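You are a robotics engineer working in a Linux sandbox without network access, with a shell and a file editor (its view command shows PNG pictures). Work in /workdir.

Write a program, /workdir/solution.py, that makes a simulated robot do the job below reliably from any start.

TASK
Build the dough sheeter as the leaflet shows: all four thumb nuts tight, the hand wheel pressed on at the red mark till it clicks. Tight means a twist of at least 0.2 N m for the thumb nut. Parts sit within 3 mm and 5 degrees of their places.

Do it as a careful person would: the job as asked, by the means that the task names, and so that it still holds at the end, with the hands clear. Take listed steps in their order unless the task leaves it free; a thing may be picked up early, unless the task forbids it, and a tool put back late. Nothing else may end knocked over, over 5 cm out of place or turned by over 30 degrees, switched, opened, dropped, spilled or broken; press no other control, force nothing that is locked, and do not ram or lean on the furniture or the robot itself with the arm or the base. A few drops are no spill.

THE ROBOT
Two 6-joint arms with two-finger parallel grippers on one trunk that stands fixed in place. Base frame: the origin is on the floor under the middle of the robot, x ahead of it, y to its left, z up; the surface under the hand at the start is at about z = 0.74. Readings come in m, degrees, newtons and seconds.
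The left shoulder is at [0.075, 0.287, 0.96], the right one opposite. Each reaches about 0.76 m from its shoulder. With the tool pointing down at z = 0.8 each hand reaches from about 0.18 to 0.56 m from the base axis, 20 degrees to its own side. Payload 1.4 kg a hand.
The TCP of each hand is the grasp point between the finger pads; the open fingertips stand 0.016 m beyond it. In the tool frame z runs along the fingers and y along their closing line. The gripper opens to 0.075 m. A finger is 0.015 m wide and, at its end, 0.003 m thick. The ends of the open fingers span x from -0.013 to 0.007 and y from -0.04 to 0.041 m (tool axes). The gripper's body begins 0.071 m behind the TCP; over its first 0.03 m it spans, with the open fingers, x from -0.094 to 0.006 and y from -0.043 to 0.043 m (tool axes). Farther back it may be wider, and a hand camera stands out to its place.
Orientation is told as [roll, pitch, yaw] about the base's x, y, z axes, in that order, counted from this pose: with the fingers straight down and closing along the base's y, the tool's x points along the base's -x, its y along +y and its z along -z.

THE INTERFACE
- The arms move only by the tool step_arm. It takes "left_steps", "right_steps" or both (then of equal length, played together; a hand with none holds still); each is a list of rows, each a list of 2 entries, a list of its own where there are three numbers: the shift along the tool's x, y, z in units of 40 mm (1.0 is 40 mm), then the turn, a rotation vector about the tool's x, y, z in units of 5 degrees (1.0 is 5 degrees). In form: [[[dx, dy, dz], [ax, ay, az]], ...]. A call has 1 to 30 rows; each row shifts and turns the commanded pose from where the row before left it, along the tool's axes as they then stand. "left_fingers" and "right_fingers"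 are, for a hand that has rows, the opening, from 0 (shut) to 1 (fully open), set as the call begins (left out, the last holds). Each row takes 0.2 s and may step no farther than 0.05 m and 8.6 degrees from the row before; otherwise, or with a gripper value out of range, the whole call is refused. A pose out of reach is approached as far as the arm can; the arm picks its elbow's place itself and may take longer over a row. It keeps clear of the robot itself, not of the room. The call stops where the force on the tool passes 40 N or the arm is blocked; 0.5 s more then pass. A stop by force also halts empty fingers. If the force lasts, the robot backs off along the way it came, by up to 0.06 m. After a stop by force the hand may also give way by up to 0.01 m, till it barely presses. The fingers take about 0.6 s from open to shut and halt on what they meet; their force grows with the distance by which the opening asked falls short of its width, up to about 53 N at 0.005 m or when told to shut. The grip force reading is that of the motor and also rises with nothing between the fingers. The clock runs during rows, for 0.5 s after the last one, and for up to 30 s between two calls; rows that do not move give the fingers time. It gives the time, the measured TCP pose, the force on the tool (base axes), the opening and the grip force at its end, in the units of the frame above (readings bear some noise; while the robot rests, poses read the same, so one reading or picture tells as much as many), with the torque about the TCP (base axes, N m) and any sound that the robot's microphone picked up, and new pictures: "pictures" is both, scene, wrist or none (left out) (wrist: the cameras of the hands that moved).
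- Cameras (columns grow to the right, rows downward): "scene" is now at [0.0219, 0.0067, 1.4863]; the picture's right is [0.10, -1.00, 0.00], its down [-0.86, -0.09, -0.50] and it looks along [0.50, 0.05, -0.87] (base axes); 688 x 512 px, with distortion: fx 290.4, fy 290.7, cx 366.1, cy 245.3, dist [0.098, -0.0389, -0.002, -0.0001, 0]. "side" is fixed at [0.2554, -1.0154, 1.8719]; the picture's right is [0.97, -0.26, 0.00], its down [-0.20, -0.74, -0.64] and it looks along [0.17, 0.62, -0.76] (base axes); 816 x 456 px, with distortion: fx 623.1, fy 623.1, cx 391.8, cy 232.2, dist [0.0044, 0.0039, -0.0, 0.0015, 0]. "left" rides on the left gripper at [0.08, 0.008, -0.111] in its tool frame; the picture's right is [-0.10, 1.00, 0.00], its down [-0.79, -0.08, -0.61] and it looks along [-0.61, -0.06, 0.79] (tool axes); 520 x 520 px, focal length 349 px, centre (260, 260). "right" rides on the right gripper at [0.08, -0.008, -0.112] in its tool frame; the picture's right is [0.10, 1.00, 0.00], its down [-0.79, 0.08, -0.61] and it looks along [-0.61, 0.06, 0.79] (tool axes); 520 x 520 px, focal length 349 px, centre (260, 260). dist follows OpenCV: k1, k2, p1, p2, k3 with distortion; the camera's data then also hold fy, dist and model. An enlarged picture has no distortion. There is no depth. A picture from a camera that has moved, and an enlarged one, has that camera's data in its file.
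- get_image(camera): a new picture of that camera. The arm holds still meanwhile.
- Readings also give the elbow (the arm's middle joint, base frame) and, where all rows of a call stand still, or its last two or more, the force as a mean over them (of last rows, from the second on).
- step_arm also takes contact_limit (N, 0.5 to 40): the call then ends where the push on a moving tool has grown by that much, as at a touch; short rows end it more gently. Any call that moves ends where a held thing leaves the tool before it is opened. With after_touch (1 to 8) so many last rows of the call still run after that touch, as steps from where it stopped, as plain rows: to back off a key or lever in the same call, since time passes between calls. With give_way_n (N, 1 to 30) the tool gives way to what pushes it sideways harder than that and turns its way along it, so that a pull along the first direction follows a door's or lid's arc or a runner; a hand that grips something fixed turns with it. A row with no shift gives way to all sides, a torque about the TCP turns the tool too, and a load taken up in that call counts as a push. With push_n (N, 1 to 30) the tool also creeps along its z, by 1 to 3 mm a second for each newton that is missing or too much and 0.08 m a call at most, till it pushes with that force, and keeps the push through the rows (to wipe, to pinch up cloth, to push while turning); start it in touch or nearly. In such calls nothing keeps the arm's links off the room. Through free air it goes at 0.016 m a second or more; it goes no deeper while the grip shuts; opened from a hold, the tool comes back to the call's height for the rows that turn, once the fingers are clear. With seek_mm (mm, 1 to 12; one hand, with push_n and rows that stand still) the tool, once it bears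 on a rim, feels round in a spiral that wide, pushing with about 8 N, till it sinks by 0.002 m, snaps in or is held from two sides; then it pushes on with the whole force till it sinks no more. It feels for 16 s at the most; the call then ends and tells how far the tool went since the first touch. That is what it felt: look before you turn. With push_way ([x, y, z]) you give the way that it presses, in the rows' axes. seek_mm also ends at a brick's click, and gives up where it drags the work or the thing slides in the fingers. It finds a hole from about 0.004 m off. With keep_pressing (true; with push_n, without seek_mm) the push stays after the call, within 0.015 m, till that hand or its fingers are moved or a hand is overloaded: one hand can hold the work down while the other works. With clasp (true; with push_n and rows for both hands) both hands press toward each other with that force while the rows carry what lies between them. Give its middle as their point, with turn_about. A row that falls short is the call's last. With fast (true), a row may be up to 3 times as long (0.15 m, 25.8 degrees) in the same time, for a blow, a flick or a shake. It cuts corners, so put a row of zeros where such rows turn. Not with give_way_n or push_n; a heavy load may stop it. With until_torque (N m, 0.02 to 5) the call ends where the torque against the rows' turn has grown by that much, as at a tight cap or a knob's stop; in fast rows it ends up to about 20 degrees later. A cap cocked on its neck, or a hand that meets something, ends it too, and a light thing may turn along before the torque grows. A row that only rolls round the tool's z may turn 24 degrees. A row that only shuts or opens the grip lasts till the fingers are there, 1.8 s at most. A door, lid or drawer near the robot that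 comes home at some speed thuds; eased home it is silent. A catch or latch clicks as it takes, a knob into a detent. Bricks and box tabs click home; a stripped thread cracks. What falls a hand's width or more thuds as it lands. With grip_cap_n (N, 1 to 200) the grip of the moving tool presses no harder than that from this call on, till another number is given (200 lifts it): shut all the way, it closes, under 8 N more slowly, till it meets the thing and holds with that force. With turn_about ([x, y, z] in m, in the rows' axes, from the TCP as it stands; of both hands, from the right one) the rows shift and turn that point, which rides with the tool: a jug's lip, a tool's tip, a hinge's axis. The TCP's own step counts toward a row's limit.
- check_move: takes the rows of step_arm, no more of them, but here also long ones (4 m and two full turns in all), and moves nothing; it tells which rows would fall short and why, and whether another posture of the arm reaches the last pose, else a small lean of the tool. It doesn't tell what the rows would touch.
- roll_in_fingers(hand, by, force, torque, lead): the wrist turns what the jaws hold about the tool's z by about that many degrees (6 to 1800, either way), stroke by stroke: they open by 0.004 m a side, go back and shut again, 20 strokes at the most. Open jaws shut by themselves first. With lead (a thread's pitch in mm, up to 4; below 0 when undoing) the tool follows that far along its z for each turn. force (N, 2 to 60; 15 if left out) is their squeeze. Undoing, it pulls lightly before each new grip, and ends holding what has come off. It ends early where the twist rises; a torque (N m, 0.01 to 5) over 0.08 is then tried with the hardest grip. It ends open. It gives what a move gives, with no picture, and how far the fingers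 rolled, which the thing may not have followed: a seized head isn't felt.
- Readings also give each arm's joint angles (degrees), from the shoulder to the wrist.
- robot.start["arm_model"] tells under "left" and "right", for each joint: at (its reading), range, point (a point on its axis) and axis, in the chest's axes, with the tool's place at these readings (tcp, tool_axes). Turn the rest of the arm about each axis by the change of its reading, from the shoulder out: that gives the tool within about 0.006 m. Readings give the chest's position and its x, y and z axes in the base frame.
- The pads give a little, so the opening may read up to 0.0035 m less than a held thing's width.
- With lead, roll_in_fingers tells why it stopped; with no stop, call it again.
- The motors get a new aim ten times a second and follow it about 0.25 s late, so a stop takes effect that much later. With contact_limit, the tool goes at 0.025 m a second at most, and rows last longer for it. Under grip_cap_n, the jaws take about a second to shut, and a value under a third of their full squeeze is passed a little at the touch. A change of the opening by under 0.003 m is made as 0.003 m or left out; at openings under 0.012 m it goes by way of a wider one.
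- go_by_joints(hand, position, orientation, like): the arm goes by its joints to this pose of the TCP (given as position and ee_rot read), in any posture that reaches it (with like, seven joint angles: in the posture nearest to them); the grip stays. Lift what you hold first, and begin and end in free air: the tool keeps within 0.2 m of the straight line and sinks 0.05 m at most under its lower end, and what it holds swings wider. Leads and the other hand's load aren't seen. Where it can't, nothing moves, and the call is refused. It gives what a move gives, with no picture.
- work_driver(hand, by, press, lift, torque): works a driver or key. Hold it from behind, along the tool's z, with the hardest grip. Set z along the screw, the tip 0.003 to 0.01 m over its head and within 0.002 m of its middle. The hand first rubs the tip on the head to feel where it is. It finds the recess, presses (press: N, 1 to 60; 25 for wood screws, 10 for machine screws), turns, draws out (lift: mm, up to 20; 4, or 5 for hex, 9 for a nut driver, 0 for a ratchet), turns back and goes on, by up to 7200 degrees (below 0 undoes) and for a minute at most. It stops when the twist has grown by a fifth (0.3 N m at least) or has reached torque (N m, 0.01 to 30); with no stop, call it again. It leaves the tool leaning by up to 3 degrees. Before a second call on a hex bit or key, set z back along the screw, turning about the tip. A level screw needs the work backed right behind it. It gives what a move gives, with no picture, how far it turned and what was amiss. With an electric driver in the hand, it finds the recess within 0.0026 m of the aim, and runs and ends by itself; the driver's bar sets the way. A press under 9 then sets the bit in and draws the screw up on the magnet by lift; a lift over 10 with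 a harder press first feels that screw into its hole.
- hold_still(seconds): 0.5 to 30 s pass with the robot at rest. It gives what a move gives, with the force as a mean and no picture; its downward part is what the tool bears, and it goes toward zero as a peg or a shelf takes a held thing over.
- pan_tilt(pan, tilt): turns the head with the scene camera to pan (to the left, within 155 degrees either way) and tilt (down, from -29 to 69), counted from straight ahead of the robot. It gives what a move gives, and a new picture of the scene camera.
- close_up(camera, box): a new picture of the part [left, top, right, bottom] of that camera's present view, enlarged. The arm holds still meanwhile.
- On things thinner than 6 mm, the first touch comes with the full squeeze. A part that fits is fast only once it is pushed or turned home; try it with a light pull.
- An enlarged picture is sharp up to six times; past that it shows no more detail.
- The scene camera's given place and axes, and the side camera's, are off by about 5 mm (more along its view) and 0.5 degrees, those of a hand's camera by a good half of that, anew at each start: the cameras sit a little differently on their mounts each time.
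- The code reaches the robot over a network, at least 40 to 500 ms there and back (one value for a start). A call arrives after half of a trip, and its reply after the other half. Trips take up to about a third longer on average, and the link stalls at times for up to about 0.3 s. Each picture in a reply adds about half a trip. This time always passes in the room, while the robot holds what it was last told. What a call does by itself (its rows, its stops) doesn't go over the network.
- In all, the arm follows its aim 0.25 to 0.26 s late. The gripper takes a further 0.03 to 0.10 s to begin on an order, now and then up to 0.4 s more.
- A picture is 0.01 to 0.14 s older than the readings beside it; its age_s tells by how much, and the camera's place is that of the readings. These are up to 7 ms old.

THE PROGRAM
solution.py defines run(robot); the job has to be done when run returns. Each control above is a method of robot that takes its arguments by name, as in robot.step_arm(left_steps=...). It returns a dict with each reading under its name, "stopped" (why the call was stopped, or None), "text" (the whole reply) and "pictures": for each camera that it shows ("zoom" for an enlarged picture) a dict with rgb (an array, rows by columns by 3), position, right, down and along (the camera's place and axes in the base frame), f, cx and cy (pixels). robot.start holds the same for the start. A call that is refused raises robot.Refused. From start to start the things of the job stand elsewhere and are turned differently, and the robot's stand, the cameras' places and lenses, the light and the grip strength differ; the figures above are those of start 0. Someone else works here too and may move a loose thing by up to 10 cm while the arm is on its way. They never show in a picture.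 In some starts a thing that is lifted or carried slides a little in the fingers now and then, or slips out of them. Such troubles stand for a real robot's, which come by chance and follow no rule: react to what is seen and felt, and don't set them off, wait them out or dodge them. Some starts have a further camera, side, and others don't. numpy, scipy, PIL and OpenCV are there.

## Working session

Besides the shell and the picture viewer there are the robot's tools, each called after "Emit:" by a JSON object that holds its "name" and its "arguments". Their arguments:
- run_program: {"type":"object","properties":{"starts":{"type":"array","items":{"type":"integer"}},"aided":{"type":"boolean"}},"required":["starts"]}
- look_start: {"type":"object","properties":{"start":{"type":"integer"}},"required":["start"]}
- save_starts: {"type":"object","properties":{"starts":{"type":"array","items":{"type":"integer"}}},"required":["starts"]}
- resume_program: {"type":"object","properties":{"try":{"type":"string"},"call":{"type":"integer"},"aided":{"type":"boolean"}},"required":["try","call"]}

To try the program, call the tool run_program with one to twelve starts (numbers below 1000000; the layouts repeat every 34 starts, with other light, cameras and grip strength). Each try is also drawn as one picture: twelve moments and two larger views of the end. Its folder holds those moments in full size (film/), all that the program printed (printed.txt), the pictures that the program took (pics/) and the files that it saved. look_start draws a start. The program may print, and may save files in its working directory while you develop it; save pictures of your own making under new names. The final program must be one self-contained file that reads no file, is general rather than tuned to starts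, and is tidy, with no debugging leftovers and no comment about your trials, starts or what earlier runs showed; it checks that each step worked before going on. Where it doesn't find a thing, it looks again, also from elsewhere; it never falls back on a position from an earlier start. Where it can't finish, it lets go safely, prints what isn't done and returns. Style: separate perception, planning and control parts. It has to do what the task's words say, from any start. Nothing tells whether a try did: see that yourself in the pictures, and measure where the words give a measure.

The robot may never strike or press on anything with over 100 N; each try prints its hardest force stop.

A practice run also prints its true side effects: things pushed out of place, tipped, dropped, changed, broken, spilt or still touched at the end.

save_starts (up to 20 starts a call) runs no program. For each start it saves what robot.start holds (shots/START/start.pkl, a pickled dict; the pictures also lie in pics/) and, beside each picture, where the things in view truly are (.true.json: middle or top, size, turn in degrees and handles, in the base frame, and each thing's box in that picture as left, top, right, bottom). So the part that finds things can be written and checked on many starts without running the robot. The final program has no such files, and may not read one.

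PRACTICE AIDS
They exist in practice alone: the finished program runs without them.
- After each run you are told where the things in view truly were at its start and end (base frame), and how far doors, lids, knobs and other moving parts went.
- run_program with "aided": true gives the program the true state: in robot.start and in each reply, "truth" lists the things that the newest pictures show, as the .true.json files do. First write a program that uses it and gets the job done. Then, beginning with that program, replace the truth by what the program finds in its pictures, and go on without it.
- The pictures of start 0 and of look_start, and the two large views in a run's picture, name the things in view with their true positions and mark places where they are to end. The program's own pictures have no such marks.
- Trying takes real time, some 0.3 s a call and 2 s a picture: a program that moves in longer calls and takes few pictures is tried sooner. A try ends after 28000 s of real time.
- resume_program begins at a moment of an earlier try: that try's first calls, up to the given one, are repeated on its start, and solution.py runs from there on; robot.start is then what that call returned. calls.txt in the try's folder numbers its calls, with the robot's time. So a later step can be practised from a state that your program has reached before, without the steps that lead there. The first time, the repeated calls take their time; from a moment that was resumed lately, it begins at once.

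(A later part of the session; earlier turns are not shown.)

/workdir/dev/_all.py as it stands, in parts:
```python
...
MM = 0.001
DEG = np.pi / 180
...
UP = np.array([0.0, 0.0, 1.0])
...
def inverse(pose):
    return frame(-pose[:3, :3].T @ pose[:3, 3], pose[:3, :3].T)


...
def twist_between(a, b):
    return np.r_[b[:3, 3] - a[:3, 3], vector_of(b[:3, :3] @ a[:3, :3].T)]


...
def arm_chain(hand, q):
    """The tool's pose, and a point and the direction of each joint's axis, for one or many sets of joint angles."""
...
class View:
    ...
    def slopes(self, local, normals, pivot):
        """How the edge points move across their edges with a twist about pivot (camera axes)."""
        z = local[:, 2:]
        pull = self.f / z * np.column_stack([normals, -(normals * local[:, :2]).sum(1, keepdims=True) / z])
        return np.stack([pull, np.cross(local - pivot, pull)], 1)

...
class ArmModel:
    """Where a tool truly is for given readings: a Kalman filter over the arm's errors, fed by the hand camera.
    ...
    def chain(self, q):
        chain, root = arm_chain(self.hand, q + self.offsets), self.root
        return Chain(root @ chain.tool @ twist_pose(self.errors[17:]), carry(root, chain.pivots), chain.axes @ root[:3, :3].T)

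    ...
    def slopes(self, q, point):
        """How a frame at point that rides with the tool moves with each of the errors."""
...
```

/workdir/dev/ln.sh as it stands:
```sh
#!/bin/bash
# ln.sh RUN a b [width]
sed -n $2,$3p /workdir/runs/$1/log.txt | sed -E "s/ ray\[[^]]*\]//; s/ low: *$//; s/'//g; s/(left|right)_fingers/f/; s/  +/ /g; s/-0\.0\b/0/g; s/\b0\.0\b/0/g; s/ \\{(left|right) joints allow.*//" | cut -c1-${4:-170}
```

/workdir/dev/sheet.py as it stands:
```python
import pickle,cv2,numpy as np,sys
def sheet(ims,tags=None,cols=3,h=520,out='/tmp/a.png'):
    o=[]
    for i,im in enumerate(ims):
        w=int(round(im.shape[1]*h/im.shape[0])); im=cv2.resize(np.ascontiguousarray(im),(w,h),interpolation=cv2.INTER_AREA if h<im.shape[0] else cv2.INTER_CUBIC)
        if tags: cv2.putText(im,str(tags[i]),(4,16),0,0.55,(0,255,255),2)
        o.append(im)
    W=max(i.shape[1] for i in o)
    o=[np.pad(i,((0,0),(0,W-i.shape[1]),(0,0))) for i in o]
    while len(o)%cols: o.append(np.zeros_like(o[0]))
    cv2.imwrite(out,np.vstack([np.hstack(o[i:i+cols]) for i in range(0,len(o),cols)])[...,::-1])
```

View /tmp/a.png

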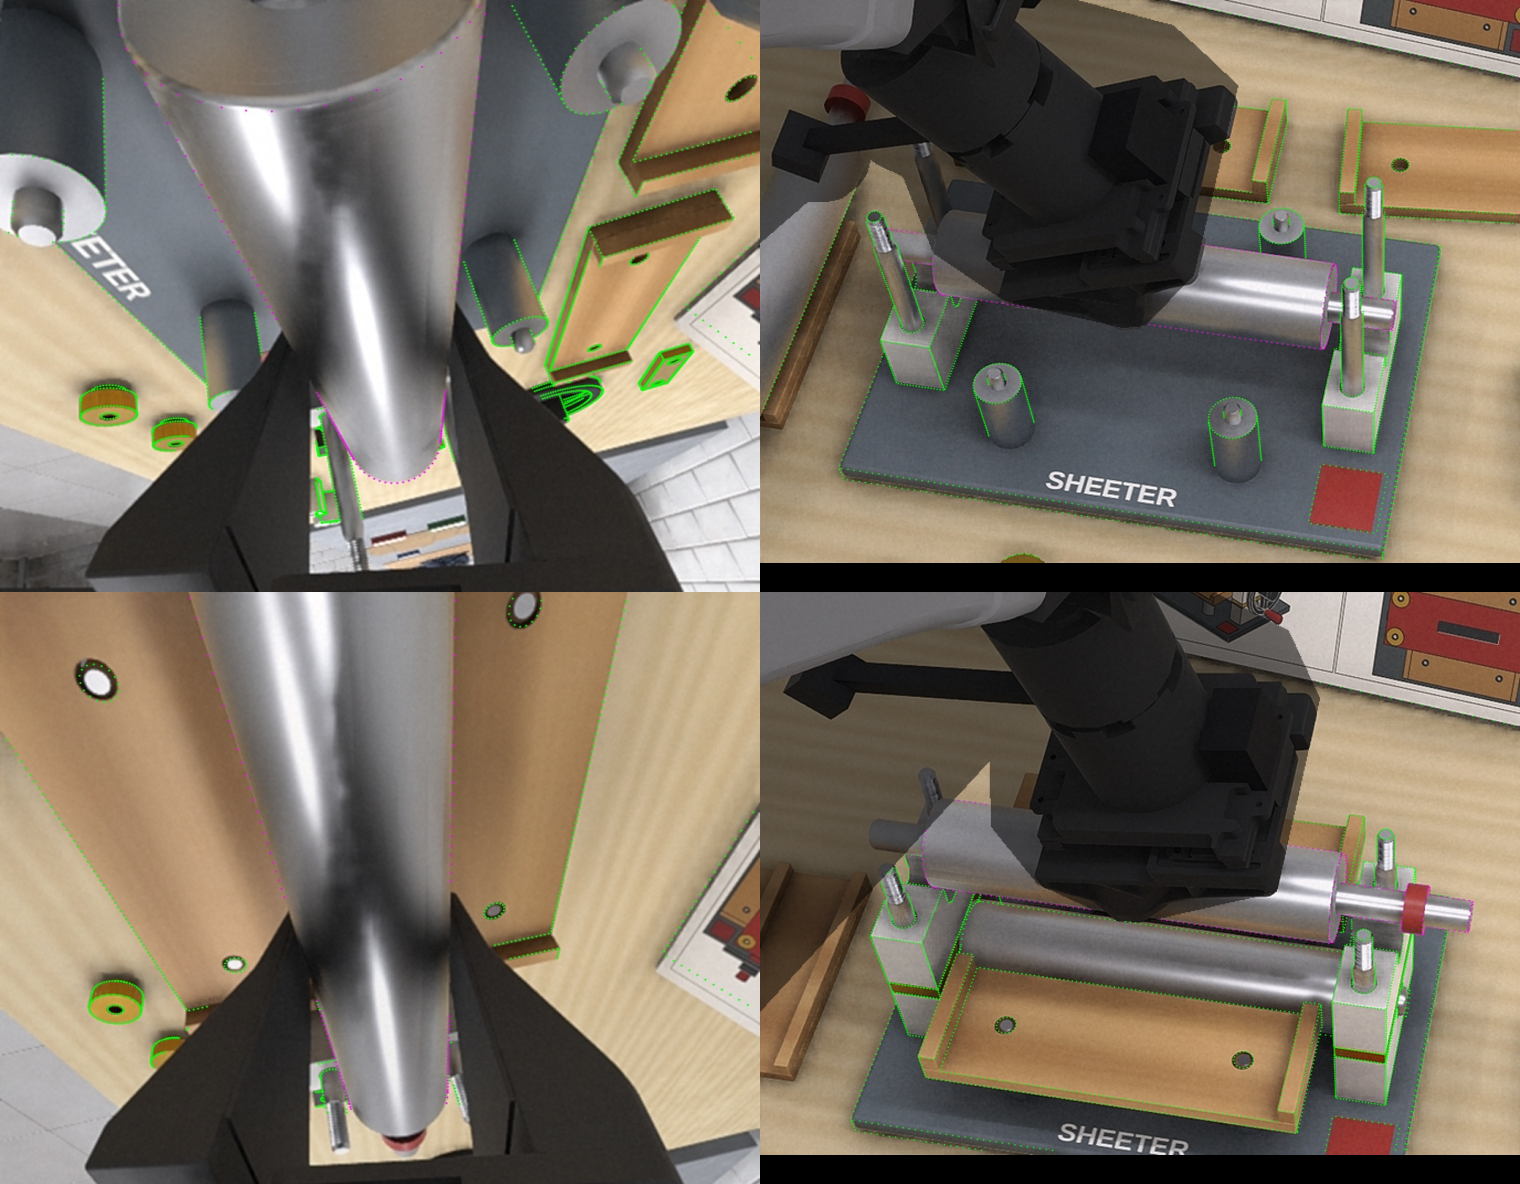

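```bash
cd /workdir; dev/ln.sh 033_start5 228 351 190 | grep -v glide | sed 's/ T \[[^]]*\]//'| cut -c1-170; echo; dev/ln.sh 033_start10 208 235 190 | grep -v glide | sed 's/ T \[[^]]*\]//' | cut -c1-170
```

```text
 #161 337s(2) l n3 [570.6 192.4 816.3] [0.8 -31.2 -92.4] F [0 0 0] w56.7 g59 
 look48 l ok1 tool[-0.4 0 -0.1][0 0.1 0] grip0.61[0.2 -0.6 -0.1][0 0.2 0.6] EST-TRUE[4.3 0.6 0.4] tilt6 B0.70 low: lea0.49 pla0.09 whe0.47
 #164 341s(3) l n4 [572.5 192.2 818.3] [0.8 -31.5 -92.3] F [1 -0 0] w56.7 g59 
 #165 342s(2) l n4 [571.9 192.2 815.4] [0.6 -31.4 -91.8] F [-0 1 -0] w56.7 g60 
 #166 344s(2) l n4 [571.6 192.1 815.8] [0.6 -31.4 -91.7] F [1 0 -1] w56.7 g59 
 look49 l ok1 tool[-0.4 0 -0.2][0 0 0] grip0.64[-0.1 0 0.1][0 0 0] EST-TRUE[4.1 0.1 -0.2] tilt6 B0.73 low: pla0.12 whe0.45
 #169 348s(4) l n4 [572.1 192.7 817.2] [0.5 -31.4 -91.7] F [1 -0 -1] w56.7 g59 
 look50 l ok1 tool[-0.4 -0.1 -0.2][0 0 0] grip0.60[-0.1 -0.1 0.1][0 0 0.1] EST-TRUE[4.2 0.5 -0.1] tilt6 B0.70 low: lea0.49 pla0.07
 #172 352s(5) l n7 [573.4 191.3 811.0] [0.9 -31.7 -92.0] F [-0 0 1] w56.7 g59 contact_limit=15 
 look51 l ok1 tool[0.1 -0.1 0.4][0 -0.1 0] grip0.72[0.1 0.6 -0.3][-0.2 -0.1 -0.5] EST-TRUE[4.3 0.3 0.7] tilt6 B0.73 low: lea0.49 pla0.12 whe0.48 blo0.42
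PECK_AROUND left 
 #174 354s(5) l n4 [573.9 191.3 811.3] [0.9 -31.7 -92.0] F [-2 -0 -0] w56.7 g59 
 #175 356s(3) l n4 [573.0 191.4 813.0] [0.9 -31.7 -92.0] F [1 -0 0] w56.7 g59 
 #176 358s(4) l n6 [570.3 191.5 810.4] [0.8 -31.7 -91.9] F [-4 1 7] w56.7 g59 
 #177 360s(4) l n6 [571.0 189.9 810.8] [0.5 -31.8 -91.8] F [-2 -1 4] w56.7 g59 
 #178 362s(4) l n6 [571.7 191.6 808.5] [0.8 -32.1 -91.8] F [0 -1 4] w56.7 g58 
 #179 364s(4) l n6 [571.3 191.7 808.7] [1.0 -32.1 -92.0] F [0 -1 4] w56.7 g59 
 #180 366s(4) l n6 [571.8 191.8 808.0] [0.8 -32.1 -91.9] F [-0 -2 4] w56.7 g59 
 #181 368s(5) l n6 [570.8 192.1 808.4] [1.4 -32.2 -92.2] F [3 -1 2] w56.7 g59 
 #182 370s(4) l n6 [571.5 191.1 808.2] [0.9 -32.2 -92.0] F [-1 0 3] w56.7 g58 
 #183 371s(2) l n2 [572.3 190.7 813.8] [0.6 -32.1 -91.9] F [4 -1 -1] w56.7 g59 
 look52 l ok1 tool[-1.0 0.3 -0.8][0 0.2 0] grip0.73[0.5 -0.6 0][-1.7 3.9 0.7] EST-TRUE[3.9 0.8 0.5] tilt7 B0.74 low: pla0.12 blo0.39
 #186 377s(7) l n18 [570.4 194.4 816.5] [-2.6 -34.6 -90.5] F [3 -0 -0] w56.7 g59 
 #187 380s(4) l n11 [574.8 192.3 819.3] [-0.9 -35.1 -91.8] F [-2 0 -0] w56.7 g59 
 #188 383s(4) l n11 [573.5 192.8 819.0] [-1.5 -35.3 -91.4] F [2 0 -1] w56.7 g59 
 look53 l ok1 tool[-3.4 -1.1 -2.1][0 0.6 -0.3] grip0.54[0.6 0.6 -1.4][0.2 0.2 0.1] EST-TRUE[8.8 0.1 -0.1] tilt5 B0.23 low: lea0.47 bas0.11 pla0.07 nut0.07 nut0.21
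 look54 l ok1 tool[-1.6 3.7 1.4][0 -0.2 -0.4] grip0.76[-0.9 0.2 0.9][1.2 -0.1 -0.9] EST-TRUE[7.5 2.5 1.1] tilt5 B0.53 low: lea0.47 pla0.07 whe0.37 blo0.45 nut0.27 nut0.21
 #192 390s(5) l n12 [576.5 189.8 818.1] [0.1 -35.7 -92.0] F [-4 1 -0] w56.7 g59 
 #193 393s(4) l n9 [578.3 190.0 816.3] [1.0 -35.6 -92.2] F [-1 0 0] w56.7 g59 
 #194 395s(2) l n6 [574.3 190.2 813.7] [0.3 -35.2 -91.4] F [-1 0 0] w56.7 g59 
 look55 l ok1 tool[0.9 -0.1 -0.1][0 0 0.6] grip0.74[-0.1 -0.7 1.0][-0.3 -0.3 0.1] EST-TRUE[2.2 0.9 -0.5] tilt6 B0.81 low: lea0.47 pla0.28 blo0.12
 #197 400s(6) l n12 [573.5 190.5 817.8] [-0.8 -35.1 -91.6] F [1 0 -1] w56.7 g59 
 #198 402s(3) l n7 [575.2 191.5 817.1] [0 -35.2 -92.4] F [-1 -0 -1] w56.7 g59 
 #199 404s(3) l n7 [574.5 191.0 817.6] [-0.6 -35.1 -92.1] F [4 1 -0] w56.7 g59 
 look56 l ok1 tool[-2.5 -0.1 -1.6][0.1 0.4 -0.1] grip0.58[-0.3 -0.1 -0.2][0.7 0.3 0.7] EST-TRUE[5.0 0.4 -0.1] tilt5 B0.68 low: lea0.45 pla0.06 whe0.43
 #202 409s(5) l n10 [577.3 190.5 818.3] [1.1 -35.6 -92.0] F [-1 0 -1] w56.7 g59 
 #203 411s(3) l n6 [575.4 190.5 818.4] [-0.1 -35.5 -91.3] F [2 -1 -1] w56.7 g59 
 #204 413s(2) l n6 [575.9 191.3 818.4] [-0.2 -35.5 -91.1] F [0 -0 1] w56.7 g59 
 #205 416s(5) l n11 [575.3 190.9 810.4] [0.3 -35.5 -91.8] F [-2 0 2] w56.7 g59 contact_limit=15 
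 look57 l ok1 tool[0.1 -1.0 1.2][-0.1 -0.1 0] grip0.80[0.3 0.6 -0.7][-0.4 -0.2 -0.6] EST-TRUE[3.4 1.8 0.5] tilt6 B0.76 low: lea0.47 pla0.18 whe0.48
PECK_AROUND left 
 #207 418s(4) l n5 [576.0 191.0 810.4] [0.4 -35.5 -91.9] F [1 -1 1] w56.7 g58 
 #208 420s(3) l n5 [575.8 191.1 812.1] [0.3 -35.6 -91.6] F [1 -0 -2] w56.7 g59 
 #209 422s(3) l n6 [573.4 187.9 810.3] [0.6 -35.8 -91.8] F [-3 2 7] w56.7 g59 
 #210 424s(4) l n6 [572.8 192.1 810.7] [0.2 -35.9 -91.3] F [-1 -1 7] w56.7 g59 
 #211 426s(4) l n6 [572.6 188.1 809.0] [0.2 -35.7 -91.3] F [-1 1 5] w56.7 g59 
 #212 428s(4) l n6 [574.7 192.0 808.9] [0 -35.9 -91.1] F [-2 -1 6] w56.7 g59 
 #213 430s(3) l n6 [573.5 192.1 808.8] [0.4 -36.1 -91.4] F [-1 -2 5] w56.7 g59 
 #214 432s(4) l n6 [573.7 189.6 808.5] [-0.1 -35.7 -91.1] F [-1 1 7] w56.7 g59 
 #215 434s(3) l n6 [572.5 189.0 807.8] [0.2 -35.8 -91.4] F [-2 1 6] w56.7 g59 
 #216 436s(4) l n6 [577.1 188.7 809.5] [0.3 -36.8 -91.0] F [-4 1 4] w57.0 g59 
 #217 438s(5) l n6 [573.7 192.3 806.9] [1.6 -36.3 -92.5] F [-4 -1 0] w56.7 g59 
 #218 440s(5) l n6 [574.2 189.9 808.2] [0.8 -36.1 -92.0] F [-2 1 4] w56.7 g59 
 #219 442s(5) l n6 [572.1 190.5 806.5] [1.9 -36.0 -92.8] F [-0 0 2] w56.7 g59 
 #220 444s(6) l n6 [573.4 190.0 807.1] [1.0 -36.1 -92.3] F [-1 -1 0] w56.7 g59 
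 #221 446s(3) l n2 [574.4 190.1 811.6] [0.8 -35.9 -92.0] F [1 1 -2] w56.7 g59 
 look58 l ok1 tool[-0.8 0.1 -0.8][0 0.3 0.1] grip0.83[0.4 0 -0.5][-0.3 -1.6 0.2] EST-TRUE[3.0 0.8 0.1] tilt7 B0.75 low: lea0.49 pla0.20 whe0.46
 #224 451s(8) l n14 [572.3 191.7 817.5] [-1.7 -33.3 -90.9] F [2 -1 -1] w56.7 g58 
 #225 453s(4) l n7 [576.0 190.9 817.9] [0.1 -33.4 -92.3] F [-2 0 -1] w56.7 g59 
 #226 455s(4) l n7 [574.0 190.4 817.0] [-0.5 -33.8 -91.9] F [-2 -0 -1] w56.7 g59 
 look59 l ok1 tool[-1.9 0.5 -0.6][0.1 0.2 -0.1] grip0.69[-0.2 -0.4 0.3][0.2 0.2 0.4] EST-TRUE[4.1 0.3 0.2] tilt6 B0.66 low: lea0.47 pla0.12
 #229 460s(6) l n11 [575.0 191.6 815.4] [-1.5 -33.9 -91.1] F [4 -1 -0] w56.7 g59 
 #230 462s(5) l n10 [578.3 190.7 819.1] [0.4 -34.1 -92.3] F [-2 0 -1] w56.7 g59 
 #231 465s(4) l n7 [575.6 190.9 817.4] [-1.1 -34.0 -91.0] F [3 0 0] w56.7 g59 
 look60 l ok1 tool[-2.4 -0.6 -0.9][0 0.3 -0.2] grip0.61[-0.1 -0.3 0.1][0.2 0.1 0.2] EST-TRUE[5.1 0 0.5] tilt5 B0.52 low: lea0.46 bas0.38 pla0.05
 #234 469s(4) l n8 [577.8 191.5 817.6] [-0.9 -34.0 -91.1] F [3 -1 -1] w56.7 g59 
 #235 472s(5) l n11 [580.7 190.8 820.9] [0.8 -33.9 -91.6] F [0 1 -1] w56.7 g59 
 #236 475s(3) l n11 [576.6 191.7 815.7] [-1.2 -34.0 -90.9] F [4 -0 -2] w56.7 g59 
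 look61 l ok1 tool[-1.7 -0.7 -1.0][0 0.2 -0.2] grip0.58[0.2 0.8 -0.6][-0.3 -0.1 -0.8] EST-TRUE[6.6 0.6 0.4] tilt5 B0.26 low: lea0.47 bas0.23 pla0.06 whe0.47
 look62 l ok1 tool[-1.1 1.7 1.1][0 0 -0.3] grip0.82[-0.4 0 0.6][0.4 -0.1 -0.2] EST-TRUE[5.6 1.7 1.2] tilt5 B0.66 low: lea0.47 pla0.09 blo0.42 nut0.39 nut0.43
 #240 482s(5) l n11 [583.1 189.8 821.7] [2.2 -33.9 -93.0] F [-4 0 -0] w56.7 g59 
 #241 485s(3) l n10 [577.2 191.1 816.1] [-0.5 -33.6 -91.2] F [2 0 -1] w56.7 g59 
 #242 487s(3) l n7 [579.7 191.2 818.1] [0.6 -33.7 -91.8] F [-3 -0 -1] w56.7 g59 
 #243 490s(4) l n11 [577.4 189.4 810.2] [0.3 -34.0 -92.1] F [-4 -0 0] w56.7 g59 contact_limit=15 
 look63 l ok1 tool[1.0 -0.2 1.2][0 -0.1 0.5] grip0.82[0 0 0][-0.1 0.1 0] EST-TRUE[3.2 -0.1 0.8] tilt6 B0.77 low: lea0.49 pla0.14
PECK_AROUND left 
 #245 493s(5) l n7 [577.7 189.5 811.1] [0.3 -34.0 -92.0] F [-1 1 -1] w56.7 g59 
 #246 496s(4) l n7 [577.5 189.3 812.5] [0.1 -33.9 -92.0] F [1 1 -1] w56.7 g59 
 #247 498s(3) l n6 [575.0 188.0 805.6] [0.7 -33.8 -92.5] F [-4 0 0] w56.7 g59 
 look64 l ok1 tool[0.6 0.1 0.2][0 -0.1 0.2] grip0.82[0 0 0][0 0 0] EST-TRUE[2.6 -0.6 0.6] tilt7 B0.81 low: lea0.49 pla0.22
 #249 500s(3) l n1 [574.6 188.7 803.9] [0.2 -33.9 -92.1] F [-1 0 1] w64.8 g0 f=65.2 
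 #250 504s(4) l n17 [575.0 188.3 836.2] [-0.3 -33.8 -91.9] F [2 1 0] w64.8 g0 
 look65 l ok1 tool[-4.9 0.4 -2.3][0.2 0.8 0.1] EST-TRUE[2.5 2.5 0] last0.86 B0.78 low: lea0.48 pla0.38 blo0.43 nut0.41 nut0.26
CHECKPOINT 4 call 251

 #144 235s(8) l n15 [610.0 169.4 839.5] [11.1 -32.3 -95.5] F [-2 0 -1] w56.7 g54 
 look47 l ok1 tool[0.9 -0.9 0.1][0.1 -0.2 0] grip0.84[0.1 0.1 -0.3][0 0.1 0.1] EST-TRUE[9.4 3.1 0] tilt9 B0.84
 #147 237s(4) l n6 [605.5 168.6 821.8] [10.6 -33.0 -95.3] F [2 -1 -1] w56.7 g54 
 #148 238s(2) l n2 [607.3 168.9 826.3] [11.3 -33.1 -96.0] F [-0 1 -2] w56.7 g54 
 #149 239s(2) l n2 [606.3 169.2 823.3] [11.0 -33.3 -95.8] F [1 -1 -1] w56.7 g54 
 look48 l ok1 tool[0 0 -0.2][0.1 0 0] grip0.87[0 -0.1 0.2][-0.1 0 0.1] EST-TRUE[9.4 2.6 0.3] tilt9 B0.85
 #152 241s(2) l n2 [606.8 168.6 825.0] [10.9 -33.2 -95.3] F [3 -0 -1] w56.7 g54 
 look49 l ok1 tool[0.1 0.4 -0.1][0 0 0.1] grip0.87[0.2 0 -0.5][-0.1 0.2 -0.1] EST-TRUE[10.0 2.9 0.3] tilt9 B0.81
 #155 243s(3) l n4 [608.0 168.5 818.5] [11.4 -33.5 -96.0] F [-1 -0 1] w56.7 g54 contact_limit=15 
 look50 l ok1 tool[0.1 -0.4 0.4][0 -0.1 0] grip0.81[-0.1 0 0.3][0 -0.1 0] EST-TRUE[9.4 3.0 0] tilt9 B0.84
PECK_AROUND left 
 #157 244s(2) l n1 [607.7 168.4 819.0] [11.4 -33.5 -96.1] F [0 -0 -1] w56.7 g54 
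 #158 245s(2) l n1 [608.4 168.5 823.0] [11.4 -33.5 -96.0] F [-2 0 -0] w56.7 g54 
 #159 247s(3) l n6 [605.4 166.8 818.1] [11.1 -33.5 -95.9] F [-5 1 7] w56.7 g54 
 #160 249s(3) l n6 [607.8 165.3 815.1] [11.1 -33.6 -96.0] F [0 -0 -0] w56.7 g54 
 look51 l ok1 tool[0.3 0.7 -0.2][0 0 0.1] grip0.81[0 0 0][0 0.1 0] EST-TRUE[9.4 1.5 0.5] tilt9 B0.81
 #162 251s(2) l n1 [608.6 165.4 814.3] [11.1 -33.6 -96.0] F [-1 -0 1] w64.9 g0 f=65.2 
 #163 254s(5) l n16 [609.2 165.0 865.0] [11.3 -33.6 -96.1] F [-2 0 0] w64.9 g0 
 look52 l ok1 tool[0.2 0.9 0.4][0 0 0.1] EST-TRUE[8.3 4.6 0] last0.94 B0.93
CHECKPOINT 4 call 164
```

```bash
cd /workdir; sed -n 1,225p src/d_vision.py | awk '/^def fit_edges/,/^def twist_grid/' ; grep -n "def twist_between" -A6 src/a_geom.py; grep -n "def nudged" -A5 src/a_geom.py;  grep -n "def twist_pose" -A4 src/a_geom.py
```

```text
def fit_edges(views, bodies, others, pivot, sigma, slack=None, start=None, spreads=(5, 3, 2, 1.3)):
    """Lays the bodies on the edges in the views.

    They move as one group by a twist in the axes of the frame pivot, whose expected sizes (or covariance) sigma gives;
    where slack gives such sizes for each body, each also moves by itself in its own axes. The answer holds the group's
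    motion (a pose to apply from the left), the covariance of its twist, and the bodies' poses before that motion.
    """
    sizes = block_diag(*(np.linalg.cholesky(s) if np.ndim(s) == 2 else np.diag(np.maximum(s, 1e-7))
                         for s in [sigma] + list(slack or ())))
    twists = np.zeros(len(sizes))
    if start is not None:
        twists[:6] = start
    normal = np.eye(len(sizes))

    def state():
        own = [at @ twist_pose(twists[6 * k + 6:6 * k + 12]) if slack else at for k, (_, at) in enumerate(bodies)]
        return pivot @ twist_pose(twists[:6]) @ inverse(pivot), own

    def measure(view, points, tangents, owner, spread):
        motion, own = state()
        to_camera = inverse(view.pose) @ motion
        each = (to_camera @ np.array(own))[owner]
        local = np.einsum('nij,nj->ni', each[:, :3, :3], points) + each[:, :3, 3]
        normals = view.normals(local, np.einsum('nij,nj->ni', each[:, :3, :3], tangents))
        slopes = np.zeros((len(points), len(sizes) // 6, 2, 3))
        group = to_camera @ pivot
        slopes[:, 0] = view.slopes(local, normals, group[:3, 3]) @ view.pose[:3, :3].T @ pivot[:3, :3]
        if slack:
            slopes[np.arange(len(points)), owner + 1] = view.slopes(local, normals, each[:, :3, 3]) @ each[:, :3, :3]
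        return (slopes.reshape(len(points), -1) @ sizes, *view.match(view.pixels(local), normals, spread))

    for spread in spreads:
        motion, own = state()
        now = [(shape, motion @ at) for (shape, _), at in zip(bodies, own)]
        back = np.array([inverse(at) for _, at in now])
        seen = []
        for view in views:
            points, tangents, owner = view.visible_edges(now, others)
            if len(points) >= 8:
                seen.append((view, np.einsum('nij,nj->ni', back[owner, :3, :3], points) + back[owner, :3, 3],
                             np.einsum('nij,nj->ni', back[owner, :3, :3], tangents), owner))
        for _ in range(3 if seen else 0):
            slopes, offset, strength = (np.concatenate(x) for x in zip(*(measure(*one, spread) for one in seen)))
            step = np.zeros(len(sizes))
            for _ in range(3):
                weight = strength / (1 + ((offset - slopes @ step) / (0.7 * spread)) ** 2) ** 2 / (2 + spread ** 2)
                normal = slopes.T @ (slopes * weight[:, None]) + np.eye(len(sizes))
                step = np.linalg.solve(normal, slopes.T @ (weight * offset) - np.linalg.solve(sizes, twists))
            twists += sizes @ step
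    motion, own = state()
    return Fit(motion, (sizes @ np.linalg.solve(normal, sizes.T))[:6, :6], own)


def search_twist(view, bodies, others, pivot, twists, blur, keep=3):
    """Of many candidate twists (as in fit_edges), the few distinct ones whose edges fall best on the picture's."""
    points, tangents, _ = view.visible_edges(bodies, others, 300)
    if len(points) < 8:
        return [np.zeros(6)]
    maps = view.edge_maps(blur)
    points, tangents = carry(inverse(pivot), points), tangents @ pivot[:3, :3]
    to_camera = inverse(view.pose) @ pivot
    scores = np.zeros(len(twists))
    turns, group = np.unique(twists[:, 3:], axis=0, return_inverse=True)
    for k, turn in enumerate(turns):
        rows = np.flatnonzero(group.ravel() == k)
        turned = to_camera @ frame(rot=rot_of(turn))
        local = carry(turned, points)
        normals = view.normals(local, tangents @ turned[:3, :3].T)
        way = np.rint(np.arctan2(normals[:, 1], normals[:, 0]) / np.pi * 12).astype(int) % 12
        pixels = view.pixels(local[None] + (twists[rows, :3] @ to_camera[:3, :3].T)[:, None])
        inside = ((pixels >= 0) & (pixels < view.size - 1)).all(2)
        pixels = np.clip(np.rint(pixels), 0, view.size - 1).astype(int)
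        scores[rows] = (maps[way[None], pixels[..., 1], pixels[..., 0]] * inside).mean(1)
    chosen, seen = [], []
    for k in np.argsort(-scores)[:400]:
        pixels = view.pixels(carry(to_camera @ frame(twists[k, :3], rot_of(twists[k, 3:])), points[::8]))
        if all(np.linalg.norm(pixels - other, axis=1).mean() > 3 * blur for other in seen):
            chosen.append(twists[k])
            seen.append(pixels)
            if len(chosen) == keep:
                break
    return chosen


def twist_grid(*spans):
95:def twist_between(a, b):
96-    return np.r_[b[:3, 3] - a[:3, 3], vector_of(b[:3, :3] @ a[:3, :3].T)]
97-
98-
99-def gap_between(a, b):
100-    twist = twist_between(a, b)
101-    return np.linalg.norm(twist[:3]), np.linalg.norm(twist[3:])
90:def nudged(pose, twist):
91-    """The pose shifted by twist[:3] and turned by twist[3:] about its own origin (outer axes)."""
92-    return frame(pose[:3, 3] + twist[:3], rot_of(twist[3:]) @ pose[:3, :3])
93-
94-
95-def twist_between(a, b):
```

```bash
cd /workdir/dev; grep -l looks.pkl *.py; cat $(grep -l looks.pkl t*.py | tail -1) | head -70; ls -la ../runs/*/looks.pkl | awk '{print $5,$9}' | tail -22; grep -n "def arm_chain" -A22 ../src/c_robot.py
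```

```text
harness.py
343684 ../runs/027_start10/looks.pkl
252958 ../runs/027_start14/looks.pkl
277717 ../runs/027_start17/looks.pkl
96311 ../runs/027_start18/looks.pkl
110675 ../runs/027_start5/looks.pkl
241209 ../runs/027_start7/looks.pkl
52063 ../runs/028_start14/looks.pkl
243541 ../runs/029_start1/looks.pkl
216515 ../runs/029_start12/looks.pkl
283514 ../runs/029_start2/looks.pkl
142381 ../runs/029_start5/looks.pkl
213890 ../runs/031_start10/looks.pkl
156490 ../runs/031_start5/looks.pkl
258800 ../runs/033_start10/looks.pkl
321109 ../runs/033_start5/looks.pkl
34:def arm_chain(hand, q):
35-    """The tool's pose, and a point and the direction of each joint's axis, for one or many sets of joint angles."""
36-    swing = turns_about(2, q[..., 0])
37-    upper = swing @ turns_about(1, q[..., 1])
38-    fore = upper @ turns_about(1, q[..., 2])
39-    link = fore @ turns_about(1, q[..., 3] - np.pi)
40-    wrist = link @ turns_about(0, -q[..., 4])
41-    grip = wrist @ turns_about(2, -q[..., 5])
42-    shoulder = arm_root(hand) + SHOULDER_OUT * swing[..., 0]
43-    elbow = shoulder + UPPER_ARM * upper[..., 2]
44-    knuckle = elbow + fore @ FOREARM
45-    centre = knuckle - WRIST_LINK * link[..., 2]
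46-    side = swing[..., 1]
47-    return Chain(frames(centre + grip @ WRIST_TO_TCP, grip @ TOOL_DOWN),
48-                 np.stack([arm_root(hand) + 0 * shoulder, shoulder, elbow, knuckle, centre, centre], -2),
49-                 np.stack([swing[..., 2], side, side, side, -link[..., 0], -wrist[..., 2]], -2))
50-
51-
52-def arm_joints(hand, poses):
53-    """Joint angles for one or many tool poses, and how much farther (m) the arm could stretch there."""
54-    grip = poses[..., :3, :3] @ TOOL_DOWN
55-    centre = poses[..., :3, 3] - grip @ WRIST_TO_TCP - arm_root(hand)
56-    swing = np.arctan2(centre[..., 1], centre[..., 0])
```

```bash
cd /workdir/dev; cat > k1.py <<'E'
import os; os.environ['OMP_NUM_THREADS']='1'
from core import *
import glob,pickle
def load(p):
    out=[]
    with open(p,'rb') as f:
        while True:
            try: out.append(pickle.load(f))
            except EOFError: break
    return out
DATA=[]
for p in sorted(glob.glob('../runs/0[23][1379]_start*/looks.pkl')):
    L=load(p)
    if len(L[0])<9: continue
    for h in ('left','right'):
        s=[l for l in L if l[0]==h]
        if len(s)>8: DATA.append((p,h,s))
MASS={'plain':.45,'drive':.5,'guard':.2,'board':.06,'block':.08,'wheel':.1,'clamp':.05}
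def feats(hand,q,kind):
    c=arm_chain(hand,q); t=c.tool[:3,3]; pv=c.pivots
    masses=[((pv[1]+pv[2])/2,1.0),((pv[2]+pv[3])/2,.8),(pv[4],.6),((pv[4]+t)/2,.6),(t,MASS.get(kind,0.02) if kind else 0)]
    tau=[]
    for j in range(1,5):
        tau.append(sum(m*np.cross(p-pv[j],-UP*9.8)@c.axes[j] for p,m in masses[min(j-1,2) if j<4 else 3:]))
    return np.array(tau)
def run(play=1,ang=25,base=0.01,walk=0.0,sag=0,slow=0,slowang=100,scale=0,ecc=0,verbose=False):
    res=[]
    for p,h,s in DATA:
        PLAY=ArmModel.PLAY*play
        sizes=np.r_[[0.022]*6,PLAY,0.012,0.012,0.006,[0.013]*2,[0.0005]*3,[0.003]*3,[slow+1e-9]*6,np.array([.002,.003,.006,.006])*sag+1e-9,[scale+1e-9]*6,[ecc+1e-9]*12]
        x=np.zeros(len(sizes)); P=np.diag(sizes**2); m=ArmModel(h); last=None; lk=None
        for i,(hand,q,exp,seen,cov,kind,mount,tool,n) in enumerate(s):
            X=inverse(tool)@exp
            if last is not None:
                d=np.abs(q-last) if i>2 else np.ones(6); keep=np.ones(len(x)); keep[6:12]=np.exp(-d/(ang*DEG)-base); keep[23:29]=np.exp(-d/(slowang*DEG))
                x*=keep; P=P*np.outer(keep,keep)+np.diag((1-keep**2)*sizes**2); P[:6,:6]+=np.diag(walk**2*d)
                if kind!=lk: P[6:12,6:12]+=np.diag((1.5*PLAY)**2)
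            last,lk=q,kind
            B=np.zeros((6,len(x)-23)); B[:,:6]=np.eye(6); B[1:5,6:10]=np.diag(feats(h,q,kind)); B[:,10:16]=np.diag(q-np.array([0,0.3,1.3,1.2,0,0])); B[:,16:22]=np.diag(np.sin(q)); B[:,22:28]=np.diag(np.cos(q))
            m.errors=x[:23].copy(); m.errors[:6]+=B@x[23:]
            pred=m.chain(q).tool@X; H=m.slopes(q,pred[:3,3]); H=np.hstack([H,H[:,:6]@B])
            inn=twist_between(pred,seen); R=cov+np.diag(np.r_[[0.2*MM]*3,[0.04*DEG]*3]**2)
            tcp=(seen@inverse(mount)-pred@inverse(mount))[:3,3]
            if i>4 and np.sqrt(np.trace(cov[:3,:3]))<0.6*MM: res.append((np.linalg.norm(tcp)*1e3,q[2]/DEG,np.abs(q-s[i-1][1]).max()/DEG))
            K=P@H.T@np.linalg.inv(H@P@H.T+R); x+=K@inn; P-=K@H@P
        if verbose: print(p[8:20],h[0],len(s),'sag',np.round(x[29:33]*1e3,1),'scale',np.round(x[33:39],3))
    r=np.array(res); far=r[:,1]<50; big=r[:,2]>15
    return ' | '.join('%s n%d rms%.2f p95 %.2f'%(n,k.sum(),np.sqrt((r[k,0]**2).mean()),np.percentile(r[k,0],95)) for n,k in (('small',~big&~far),('big',big&~far),('far small',far&~big),('far big',far&big)))
if __name__=='__main__':
    for kw in [{},dict(walk=0.002),dict(slow=0.003),dict(sag=1),dict(scale=0.01),dict(ecc=0.01),dict(ang=50),dict(play=1.5)]:
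        print(kw,run(**kw),flush=True)
    run(sag=1,verbose=True)
E
PYTHONPATH=.:$PYTHONPATH python3 k1.py
```

```text
{} small n878 rms0.72 p95 1.29 | big n56 rms1.21 p95 1.97 | far small n127 rms1.28 p95 1.52 | far big n19 rms1.40 p95 2.28
{'walk': 0.002} small n878 rms0.72 p95 1.29 | big n56 rms1.45 p95 2.36 | far small n127 rms1.27 p95 1.52 | far big n19 rms1.56 p95 2.50
{'slow': 0.003} small n878 rms0.72 p95 1.31 | big n56 rms1.33 p95 2.24 | far small n127 rms1.27 p95 1.54 | far big n19 rms1.53 p95 2.38
{'sag': 1} small n878 rms0.73 p95 1.30 | big n56 rms1.16 p95 1.91 | far small n127 rms1.26 p95 1.54 | far big n19 rms1.26 p95 1.95
{'scale': 0.01} small n878 rms0.72 p95 1.27 | big n56 rms1.21 p95 2.00 | far small n127 rms1.21 p95 1.50 | far big n19 rms1.40 p95 2.17
{'ecc': 0.01} small n878 rms0.72 p95 1.27 | big n56 rms1.17 p95 1.93 | far small n127 rms1.15 p95 1.49 | far big n19 rms1.36 p95 2.04
{'ang': 50} small n878 rms0.72 p95 1.28 | big n56 rms1.28 p95 2.12 | far small n127 rms1.27 p95 1.50 | far big n19 rms1.44 p95 2.27
{'play': 1.5} small n878 rms0.72 p95 1.33 | big n56 rms1.24 p95 2.00 | far small n127 rms1.26 p95 1.56 | far big n19 rms1.48 p95 2.41
027_start10/ l 215 sag [0.6 0.2 4.3 4.7] scale [ 0.  0. -0. -0. -0. -0.]
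027_start10/ r 77 sag [0.2 1.3 3.4 6.4] scale [-0. -0.  0. -0. -0. -0.]
027_start14/ l 173 sag [0.6 0.8 4.7 3.2] scale [-0. -0. -0. -0. -0. -0.]
027_start14/ r 42 sag [0.6 1.2 5.9 4.1] scale [-0.  0. -0. -0. -0. -0.]
027_start17/ l 159 sag [0.7 0.3 4.1 6.6] scale [ 0. -0. -0.  0. -0. -0.]
027_start17/ r 77 sag [0.6 1.3 4.4 8.1] scale [-0.  0. -0. -0. -0. -0.]
027_start18/ l 22 sag [ 0.5  0.5 -0.1  1.3] scale [-0.  0.  0.  0. -0. -0.]
027_start18/ r 60 sag [-0.3  4.3 10.8 -1.7] scale [ 0. -0. -0. -0. -0. -0.]
027_start5/l l 70 sag [-0.8 -1.4 -6.2  1.1] scale [-0. -0. -0.  0. -0.  0.]
027_start5/l r 24 sag [0.4 1.  3.9 0.8] scale [-0.  0. -0. -0. -0. -0.]
027_start7/l l 133 sag [0.6 0.8 5.6 3.6] scale [-0. -0. -0. -0. -0. -0.]
027_start7/l r 72 sag [0.7 1.2 2.2 4.6] scale [-0.  0. -0. -0. -0. -0.]
029_start1/l l 137 sag [0.5 1.3 4.7 2.2] scale [-0. -0. -0.  0. -0. -0.]
029_start1/l r 70 sag [0.7 0.8 2.2 4.7] scale [-0. -0. -0.  0. -0. -0.]
029_start12/ l 107 sag [0.3 1.4 4.7 5.8] scale [-0. -0. -0.  0. -0.  0.]
029_start12/ r 77 sag [0.7 1.1 4.  6.4] scale [-0.  0.  0. -0. -0. -0.]
029_start2/l l 207 sag [0.  2.1 5.9 5. ] scale [-0.  0. -0.  0. -0. -0.]
029_start2/l r 34 sag [ 0.5 -0.2  4.7  0.5] scale [-0.  0. -0. -0.  0.  0.]
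029_start5/l l 70 sag [-0.2  1.4  1.2  2.6] scale [-0. -0. -0. -0. -0.  0.]
029_start5/l r 51 sag [0.6 1.  3.5 3.3] scale [-0.  0. -0. -0. -0. -0.]
031_start10/ l 169 sag [0.4 1.6 4.9 2. ] scale [-0. -0. -0.  0.  0.  0.]
031_start10/ r 13 sag [0.1 0.  3.5 2.2] scale [-0.  0.  0.  0. -0. -0.]
031_start5/l l 80 sag [-0.4 -0.2 -0.   7.2] scale [-0. -0. -0.  0. -0. -0.]
031_start5/l r 53 sag [0.6 1.1 3.4 5.2] scale [-0. -0.  0. -0. -0. -0.]
033_start10/ l 147 sag [0.5 1.2 3.  5.1] scale [-0. -0. -0. -0. -0. -0.]
033_start10/ r 73 sag [0.8 1.4 0.9 5.5] scale [-0.  0.  0. -0. -0. -0.]
033_start5/l l 205 sag [ 0.  -0.4 -0.5  2.4] scale [-0. -0. -0.  0.  0.  0.]
033_start5/l r 68 sag [0.6 1.  2.7 6.3] scale [-0. -0. -0. -0. -0.  0.]
```

```bash
cd /workdir/dev; cat > k2.py <<'E'
from k1 import *
for p,h,s in DATA:
    if '033_start5' in p and h=='left':
        for (hand,q,exp,seen,cov,kind,mount,tool,n) in s:
            if n<4 or 30<n<66:
                nom=arm_chain(h,q).tool; true=seen@inverse(mount)
                print(n,np.round(q/DEG,1),'true-nominal',np.round(twist_between(nom,true)*([1e3]*3+[1/DEG]*3),1),'inn',np.round((true-exp@inverse(mount))[:3,3]*1e3,1),'sd',np.round(np.sqrt(np.diag(cov)[:3])*1e3,1), 'read-nom',np.round((exp@inverse(mount)-tool)[:3,3]*1e3,1))
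E
PYTHONPATH=.:$PYTHONPATH python3 k2.py | sed 's/  */ /g; s/\[ /[/g; s/ \]/]/g'; grep -n "STRAIGHTEST\|FOREARM =\|UPPER_ARM\b.*=" ../src/c_robot.py; grep -n "def unsteadiness" -A4 ../src/c_robot.py
```

```text
1 [-0.3 17. 88.4 67. 1.8 9.6] true-nominal [2.5 2.9 4.2 0. -6.1 1.1] inn [2.9 2.6 4.7] sd [0.8 0.6 0.8] read-nom [-0.3 0.3 -0.6]
2 [-20.2 26.9 74.6 68.5 10.9 48.5] true-nominal [0.8 -3.7 5.9 -1.7 -5.4 1.2] inn [-1.4 -2.1 -2.5] sd [0.6 0.6 0.7] read-nom [-0.3 1.2 -0.6]
3 [6.5 23.9 84.1 58.4 -14.5 -46.3] true-nominal [3.6 4.7 8.1 0.4 -6.4 1.] inn [0.1 -1. -1.1] sd [0.7 0.4 0.7] read-nom [0.7 -0.1 -0.9]
31 [20.1 41. 89.1 29.5 10.1 19.9] true-nominal [0. 10.2 9.7 1.5 -5.4 1.2] inn [-0.6 -0.3 -1.4] sd [0.5 0.7 0.5] read-nom [-0.5 -0.1 -0.3]
32 [-8. 37.9 75.5 58.1 27.6 83.3] true-nominal [-0. 1.5 7. -0.2 -5.3 1.] inn [-0.1 -0.8 0.2] sd [0.4 0.3 0.5] read-nom [-0.3 1.6 -0.9]
33 [-8. 44.1 81.8 46.4 28.7 83.8] true-nominal [-0.5 1.4 6.7 -0.2 -5.3 1.] inn [-0.8 -0.6 -0.1] sd [0.2 0.2 0.3] read-nom [-0.4 1.8 -1.]
34 [-7.6 44. 83.1 45.1 29.3 84.2] true-nominal [-0.7 1. 6.3 -0.1 -5.3 0.9] inn [-0. -0.6 -0.1] sd [0.2 0.1 0.2] read-nom [-0.6 1.8 -1.4]
35 [-7.6 45.5 83.9 42.8 29.3 84.2] true-nominal [-0.5 1. 6.9 -0.1 -5.3 0.9] inn [-0.3 -0.2 -0.2] sd [0.1 0.1 0.2] read-nom [-0.3 1.8 -0.7]
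36 [-7.8 47.5 84.4 40.4 29.2 83.8] true-nominal [0. 1.4 6.7 -0.2 -5.4 1.] inn [0.6 0.6 -0.] sd [0.2 0.2 0.2] read-nom [-0.4 1.4 -0.9]
37 [-7.6 42.7 80.9 47.1 29.9 83.9] true-nominal [-0. 0.9 8.3 -0.2 -5.5 1.] inn [0.1 -0.4 0.3] sd [0.2 0.2 0.2] read-nom [-0. 1.6 -0.4]
38 [-7.1 38.7 68.7 66.5 16.2 52.2] true-nominal [1. 0.6 4.4 -0.4 -5.7 1.2] inn [0.6 -0.3 -0.5] sd [0.3 0.2 0.4] read-nom [-0.7 1.1 -0.9]
39 [1.7 62.9 47.2 40.1 1.9 3.] true-nominal [-1.9 2.4 13. -0.3 -5.6 1.3] inn [-3.6 0.7 -2.2] sd [0.6 0.8 0.7] read-nom [0.3 -0.7 -0.3]
40 [1.6 67.5 50.4 31.8 1.1 2.6] true-nominal [-3. 2.2 13.5 -0.3 -5.5 1.2] inn [-1.4 -0.4 0.3] sd [0.3 0.3 0.4] read-nom [-0.2 -0.6 -0.5]
41 [1.9 65.1 48.4 36.6 1.8 3.] true-nominal [-3.4 2.3 11.9 -0.2 -5.4 1.1] inn [-1.4 -0.3 -1.5] sd [0.4 0.6 0.7] read-nom [-0.1 -0.3 -0.6]
43 [43.4 55.8 72.9 42.4 -33.2 -63.7] true-nominal [-0.4 18.3 5.3 4.1 -5.4 0.9] inn [2.1 -0.9 -0.] sd [0.7 1. 1.1] read-nom [1.9 0.5 -0.5]
44 [49. 63.1 45.8 48.7 12.6 24.2] true-nominal [-6.4 18. 10.1 3.3 -4.2 1.] inn [-0.7 -0.7 0.2] sd [0.7 0.7 0.6] read-nom [0.1 -0.1 0.2]
45 [49. 65.8 52.6 38.8 12.8 24.2] true-nominal [-5.9 17.6 9.5 3.3 -4.2 1.] inn [-0.5 -0.2 -0.2] sd [0.6 0.6 0.3] read-nom [0.3 -0.4 -0.4]
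46 [48.9 63.9 50.1 43.4 12.9 24.1] true-nominal [-6.1 18.2 9.5 3.4 -4.1 1.] inn [-0.5 0.3 0.3] sd [0.7 0.9 0.8] read-nom [0.5 -0.5 -0.8]
47 [-6.8 63.6 42. 71.5 30.4 85.2] true-nominal [-3. 1.8 4.4 -0. -5.2 0.4] inn [-2.3 -0.6 -1.2] sd [0.4 0.4 0.5] read-nom [-0.6 1.2 -0.8]
48 [-6.6 64.3 43.9 68.3 31. 84.6] true-nominal [-2.9 2.3 4.6 -0.1 -5.2 0.5] inn [-0.6 0.1 -0.1] sd [0.4 0.4 0.4] read-nom [-0.4 1.7 -0.7]
49 [-6.6 64.6 43.3 68.5 31.2 84.] true-nominal [-3.1 2.8 4.2 -0. -5.2 0.5] inn [-0.5 0. -0.3] sd [0.4 0.4 0.4] read-nom [-0.3 2.2 -1.]
50 [-6.5 64.9 42.5 69. 31.2 84.] true-nominal [-3.6 2.4 4.5 -0. -5.2 0.5] inn [-0.5 -0.1 -0.2] sd [0.4 0.3 0.4] read-nom [-0.4 1.9 -0.6]
51 [-6.5 65.2 43.5 67.4 31.5 84.1] true-nominal [-3.5 1.7 5.3 -0.1 -5.2 0.5] inn [-0. -0.1 0.6] sd [0.3 0.3 0.3] read-nom [-0.6 1.2 -0.5]
52 [-6.5 65. 43.3 68.1 32. 84.2] true-nominal [-3.6 2.9 4.2 -0. -5.2 0.6] inn [-1.1 0.4 -0.8] sd [0.3 0.4 0.4] read-nom [-0.3 2. -0.7]
53 [-5.2 70.2 32.6 76.4 35.4 86.4] true-nominal [-7.2 2.3 1.8 0.1 -4.7 0.2] inn [-3.8 -1.2 -2.1] sd [0.5 0.6 0.6] read-nom [-0.3 2. -0.3]
54 [-5.2 70.2 32.6 76.4 35.4 86.4] true-nominal [-8.7 6. 3.1 0.1 -4.9 -0.2] inn [-1.7 3.7 1.4] sd [0.7 0.5 0.6] read-nom [-0.4 2. -0.4]
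55 [-5.5 66.3 41.4 69.1 35.1 84.8] true-nominal [-5. 5.1 4.3 0. -5.3 0.6] inn [1.3 -0.2 -0.2] sd [0.6 0.5 0.5] read-nom [-0.3 1.6 -0.5]
56 [-5.5 69. 35.1 74.2 35. 86.3] true-nominal [-7.8 5.4 2.4 0. -5. 0.4] inn [-2.9 -0. -1.6] sd [0.6 0.5 0.5] read-nom [-0.3 2. -0.8]
57 [-5.3 67. 40.9 69.2 35.4 85.4] true-nominal [-5.5 3.5 5.1 -0.1 -5.4 0.5] inn [0.1 -1.1 1.3] sd [0.5 0.4 0.4] read-nom [-0.1 1.4 -0.5]
58 [-5.3 65.9 42.9 67.8 35.8 85.3] true-nominal [-5.4 3.6 4.1 0. -5.3 0.8] inn [-0.8 0. -0.8] sd [0.4 0.4 0.4] read-nom [-0.5 1.3 -0.7]
59 [-5.9 68.3 36.4 73.2 33.7 85.5] true-nominal [-7.6 4.1 3.3 0. -5.2 0.7] inn [-2.2 0.6 -0.6] sd [0.4 0.4 0.5] read-nom [-0.4 1.4 -0.4]
60 [-5.8 69.9 33.2 75.1 34. 85.] true-nominal [-9.4 4. 1.9 0.1 -5.1 0.5] inn [-2.8 -0.5 -0.9] sd [0.5 0.5 0.5] read-nom [0.1 2. -0.7]
61 [-5.7 70.9 31.7 75.8 34. 85.1] true-nominal [-10.3 3.1 1.3 -0. -5. 0.4] inn [-1.9 -0.7 -0.9] sd [0.5 0.4 0.5] read-nom [0.2 1.8 -0.4]
62 [-5.7 70.9 31.7 75.8 34. 85.1] true-nominal [-11.3 4.8 2.4 -0. -5.1 0.2] inn [-1.1 1.7 1.1] sd [0.5 0.5 0.6] read-nom [0.1 1.8 -0.4]
63 [-5.9 68.4 37.8 70.8 33.9 85.1] true-nominal [-8.1 3.5 4. -0.1 -5.3 0.7] inn [1.3 -0.3 1.3] sd [0.5 0.4 0.5] read-nom [-0.5 1.2 -1.]
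64 [-6.2 66.9 41.7 68.1 33.7 85.1] true-nominal [-6.2 4. 4.4 -0.1 -5.5 0.9] inn [0.9 0.1 0.2] sd [0.4 0.4 0.4] read-nom [-0.3 1.7 -0.9]
65 [-6.1 68.7 31.3 77.6 33.8 85.1] true-nominal [-13.2 4.5 2.2 0.2 -4.8 0.9] inn [-5.3 0.4 -2.4] sd [0.3 0.3 0.4] read-nom [-0.3 1.6 -0.3]
9:UPPER_ARM, FOREARM, WRIST_LINK = 0.264, np.array([-0.06, 0, 0.245]), 0.074
12:INWARD_SWING, STRAIGHTEST_ELBOW, STEADY_ELBOW = 68 * DEG, 26 * DEG, 46 * DEG
72:    return np.clip((STEADY_ELBOW - q[..., 2]) / (STEADY_ELBOW - STRAIGHTEST_ELBOW), 0, 1)
70:def unsteadiness(q):
71-    """0 for an arm that comes to rest at once, up to 1 for one so stretched that it sways after each move."""
72-    return np.clip((STEADY_ELBOW - q[..., 2]) / (STEADY_ELBOW - STRAIGHTEST_ELBOW), 0, 1)
73-
74-
```

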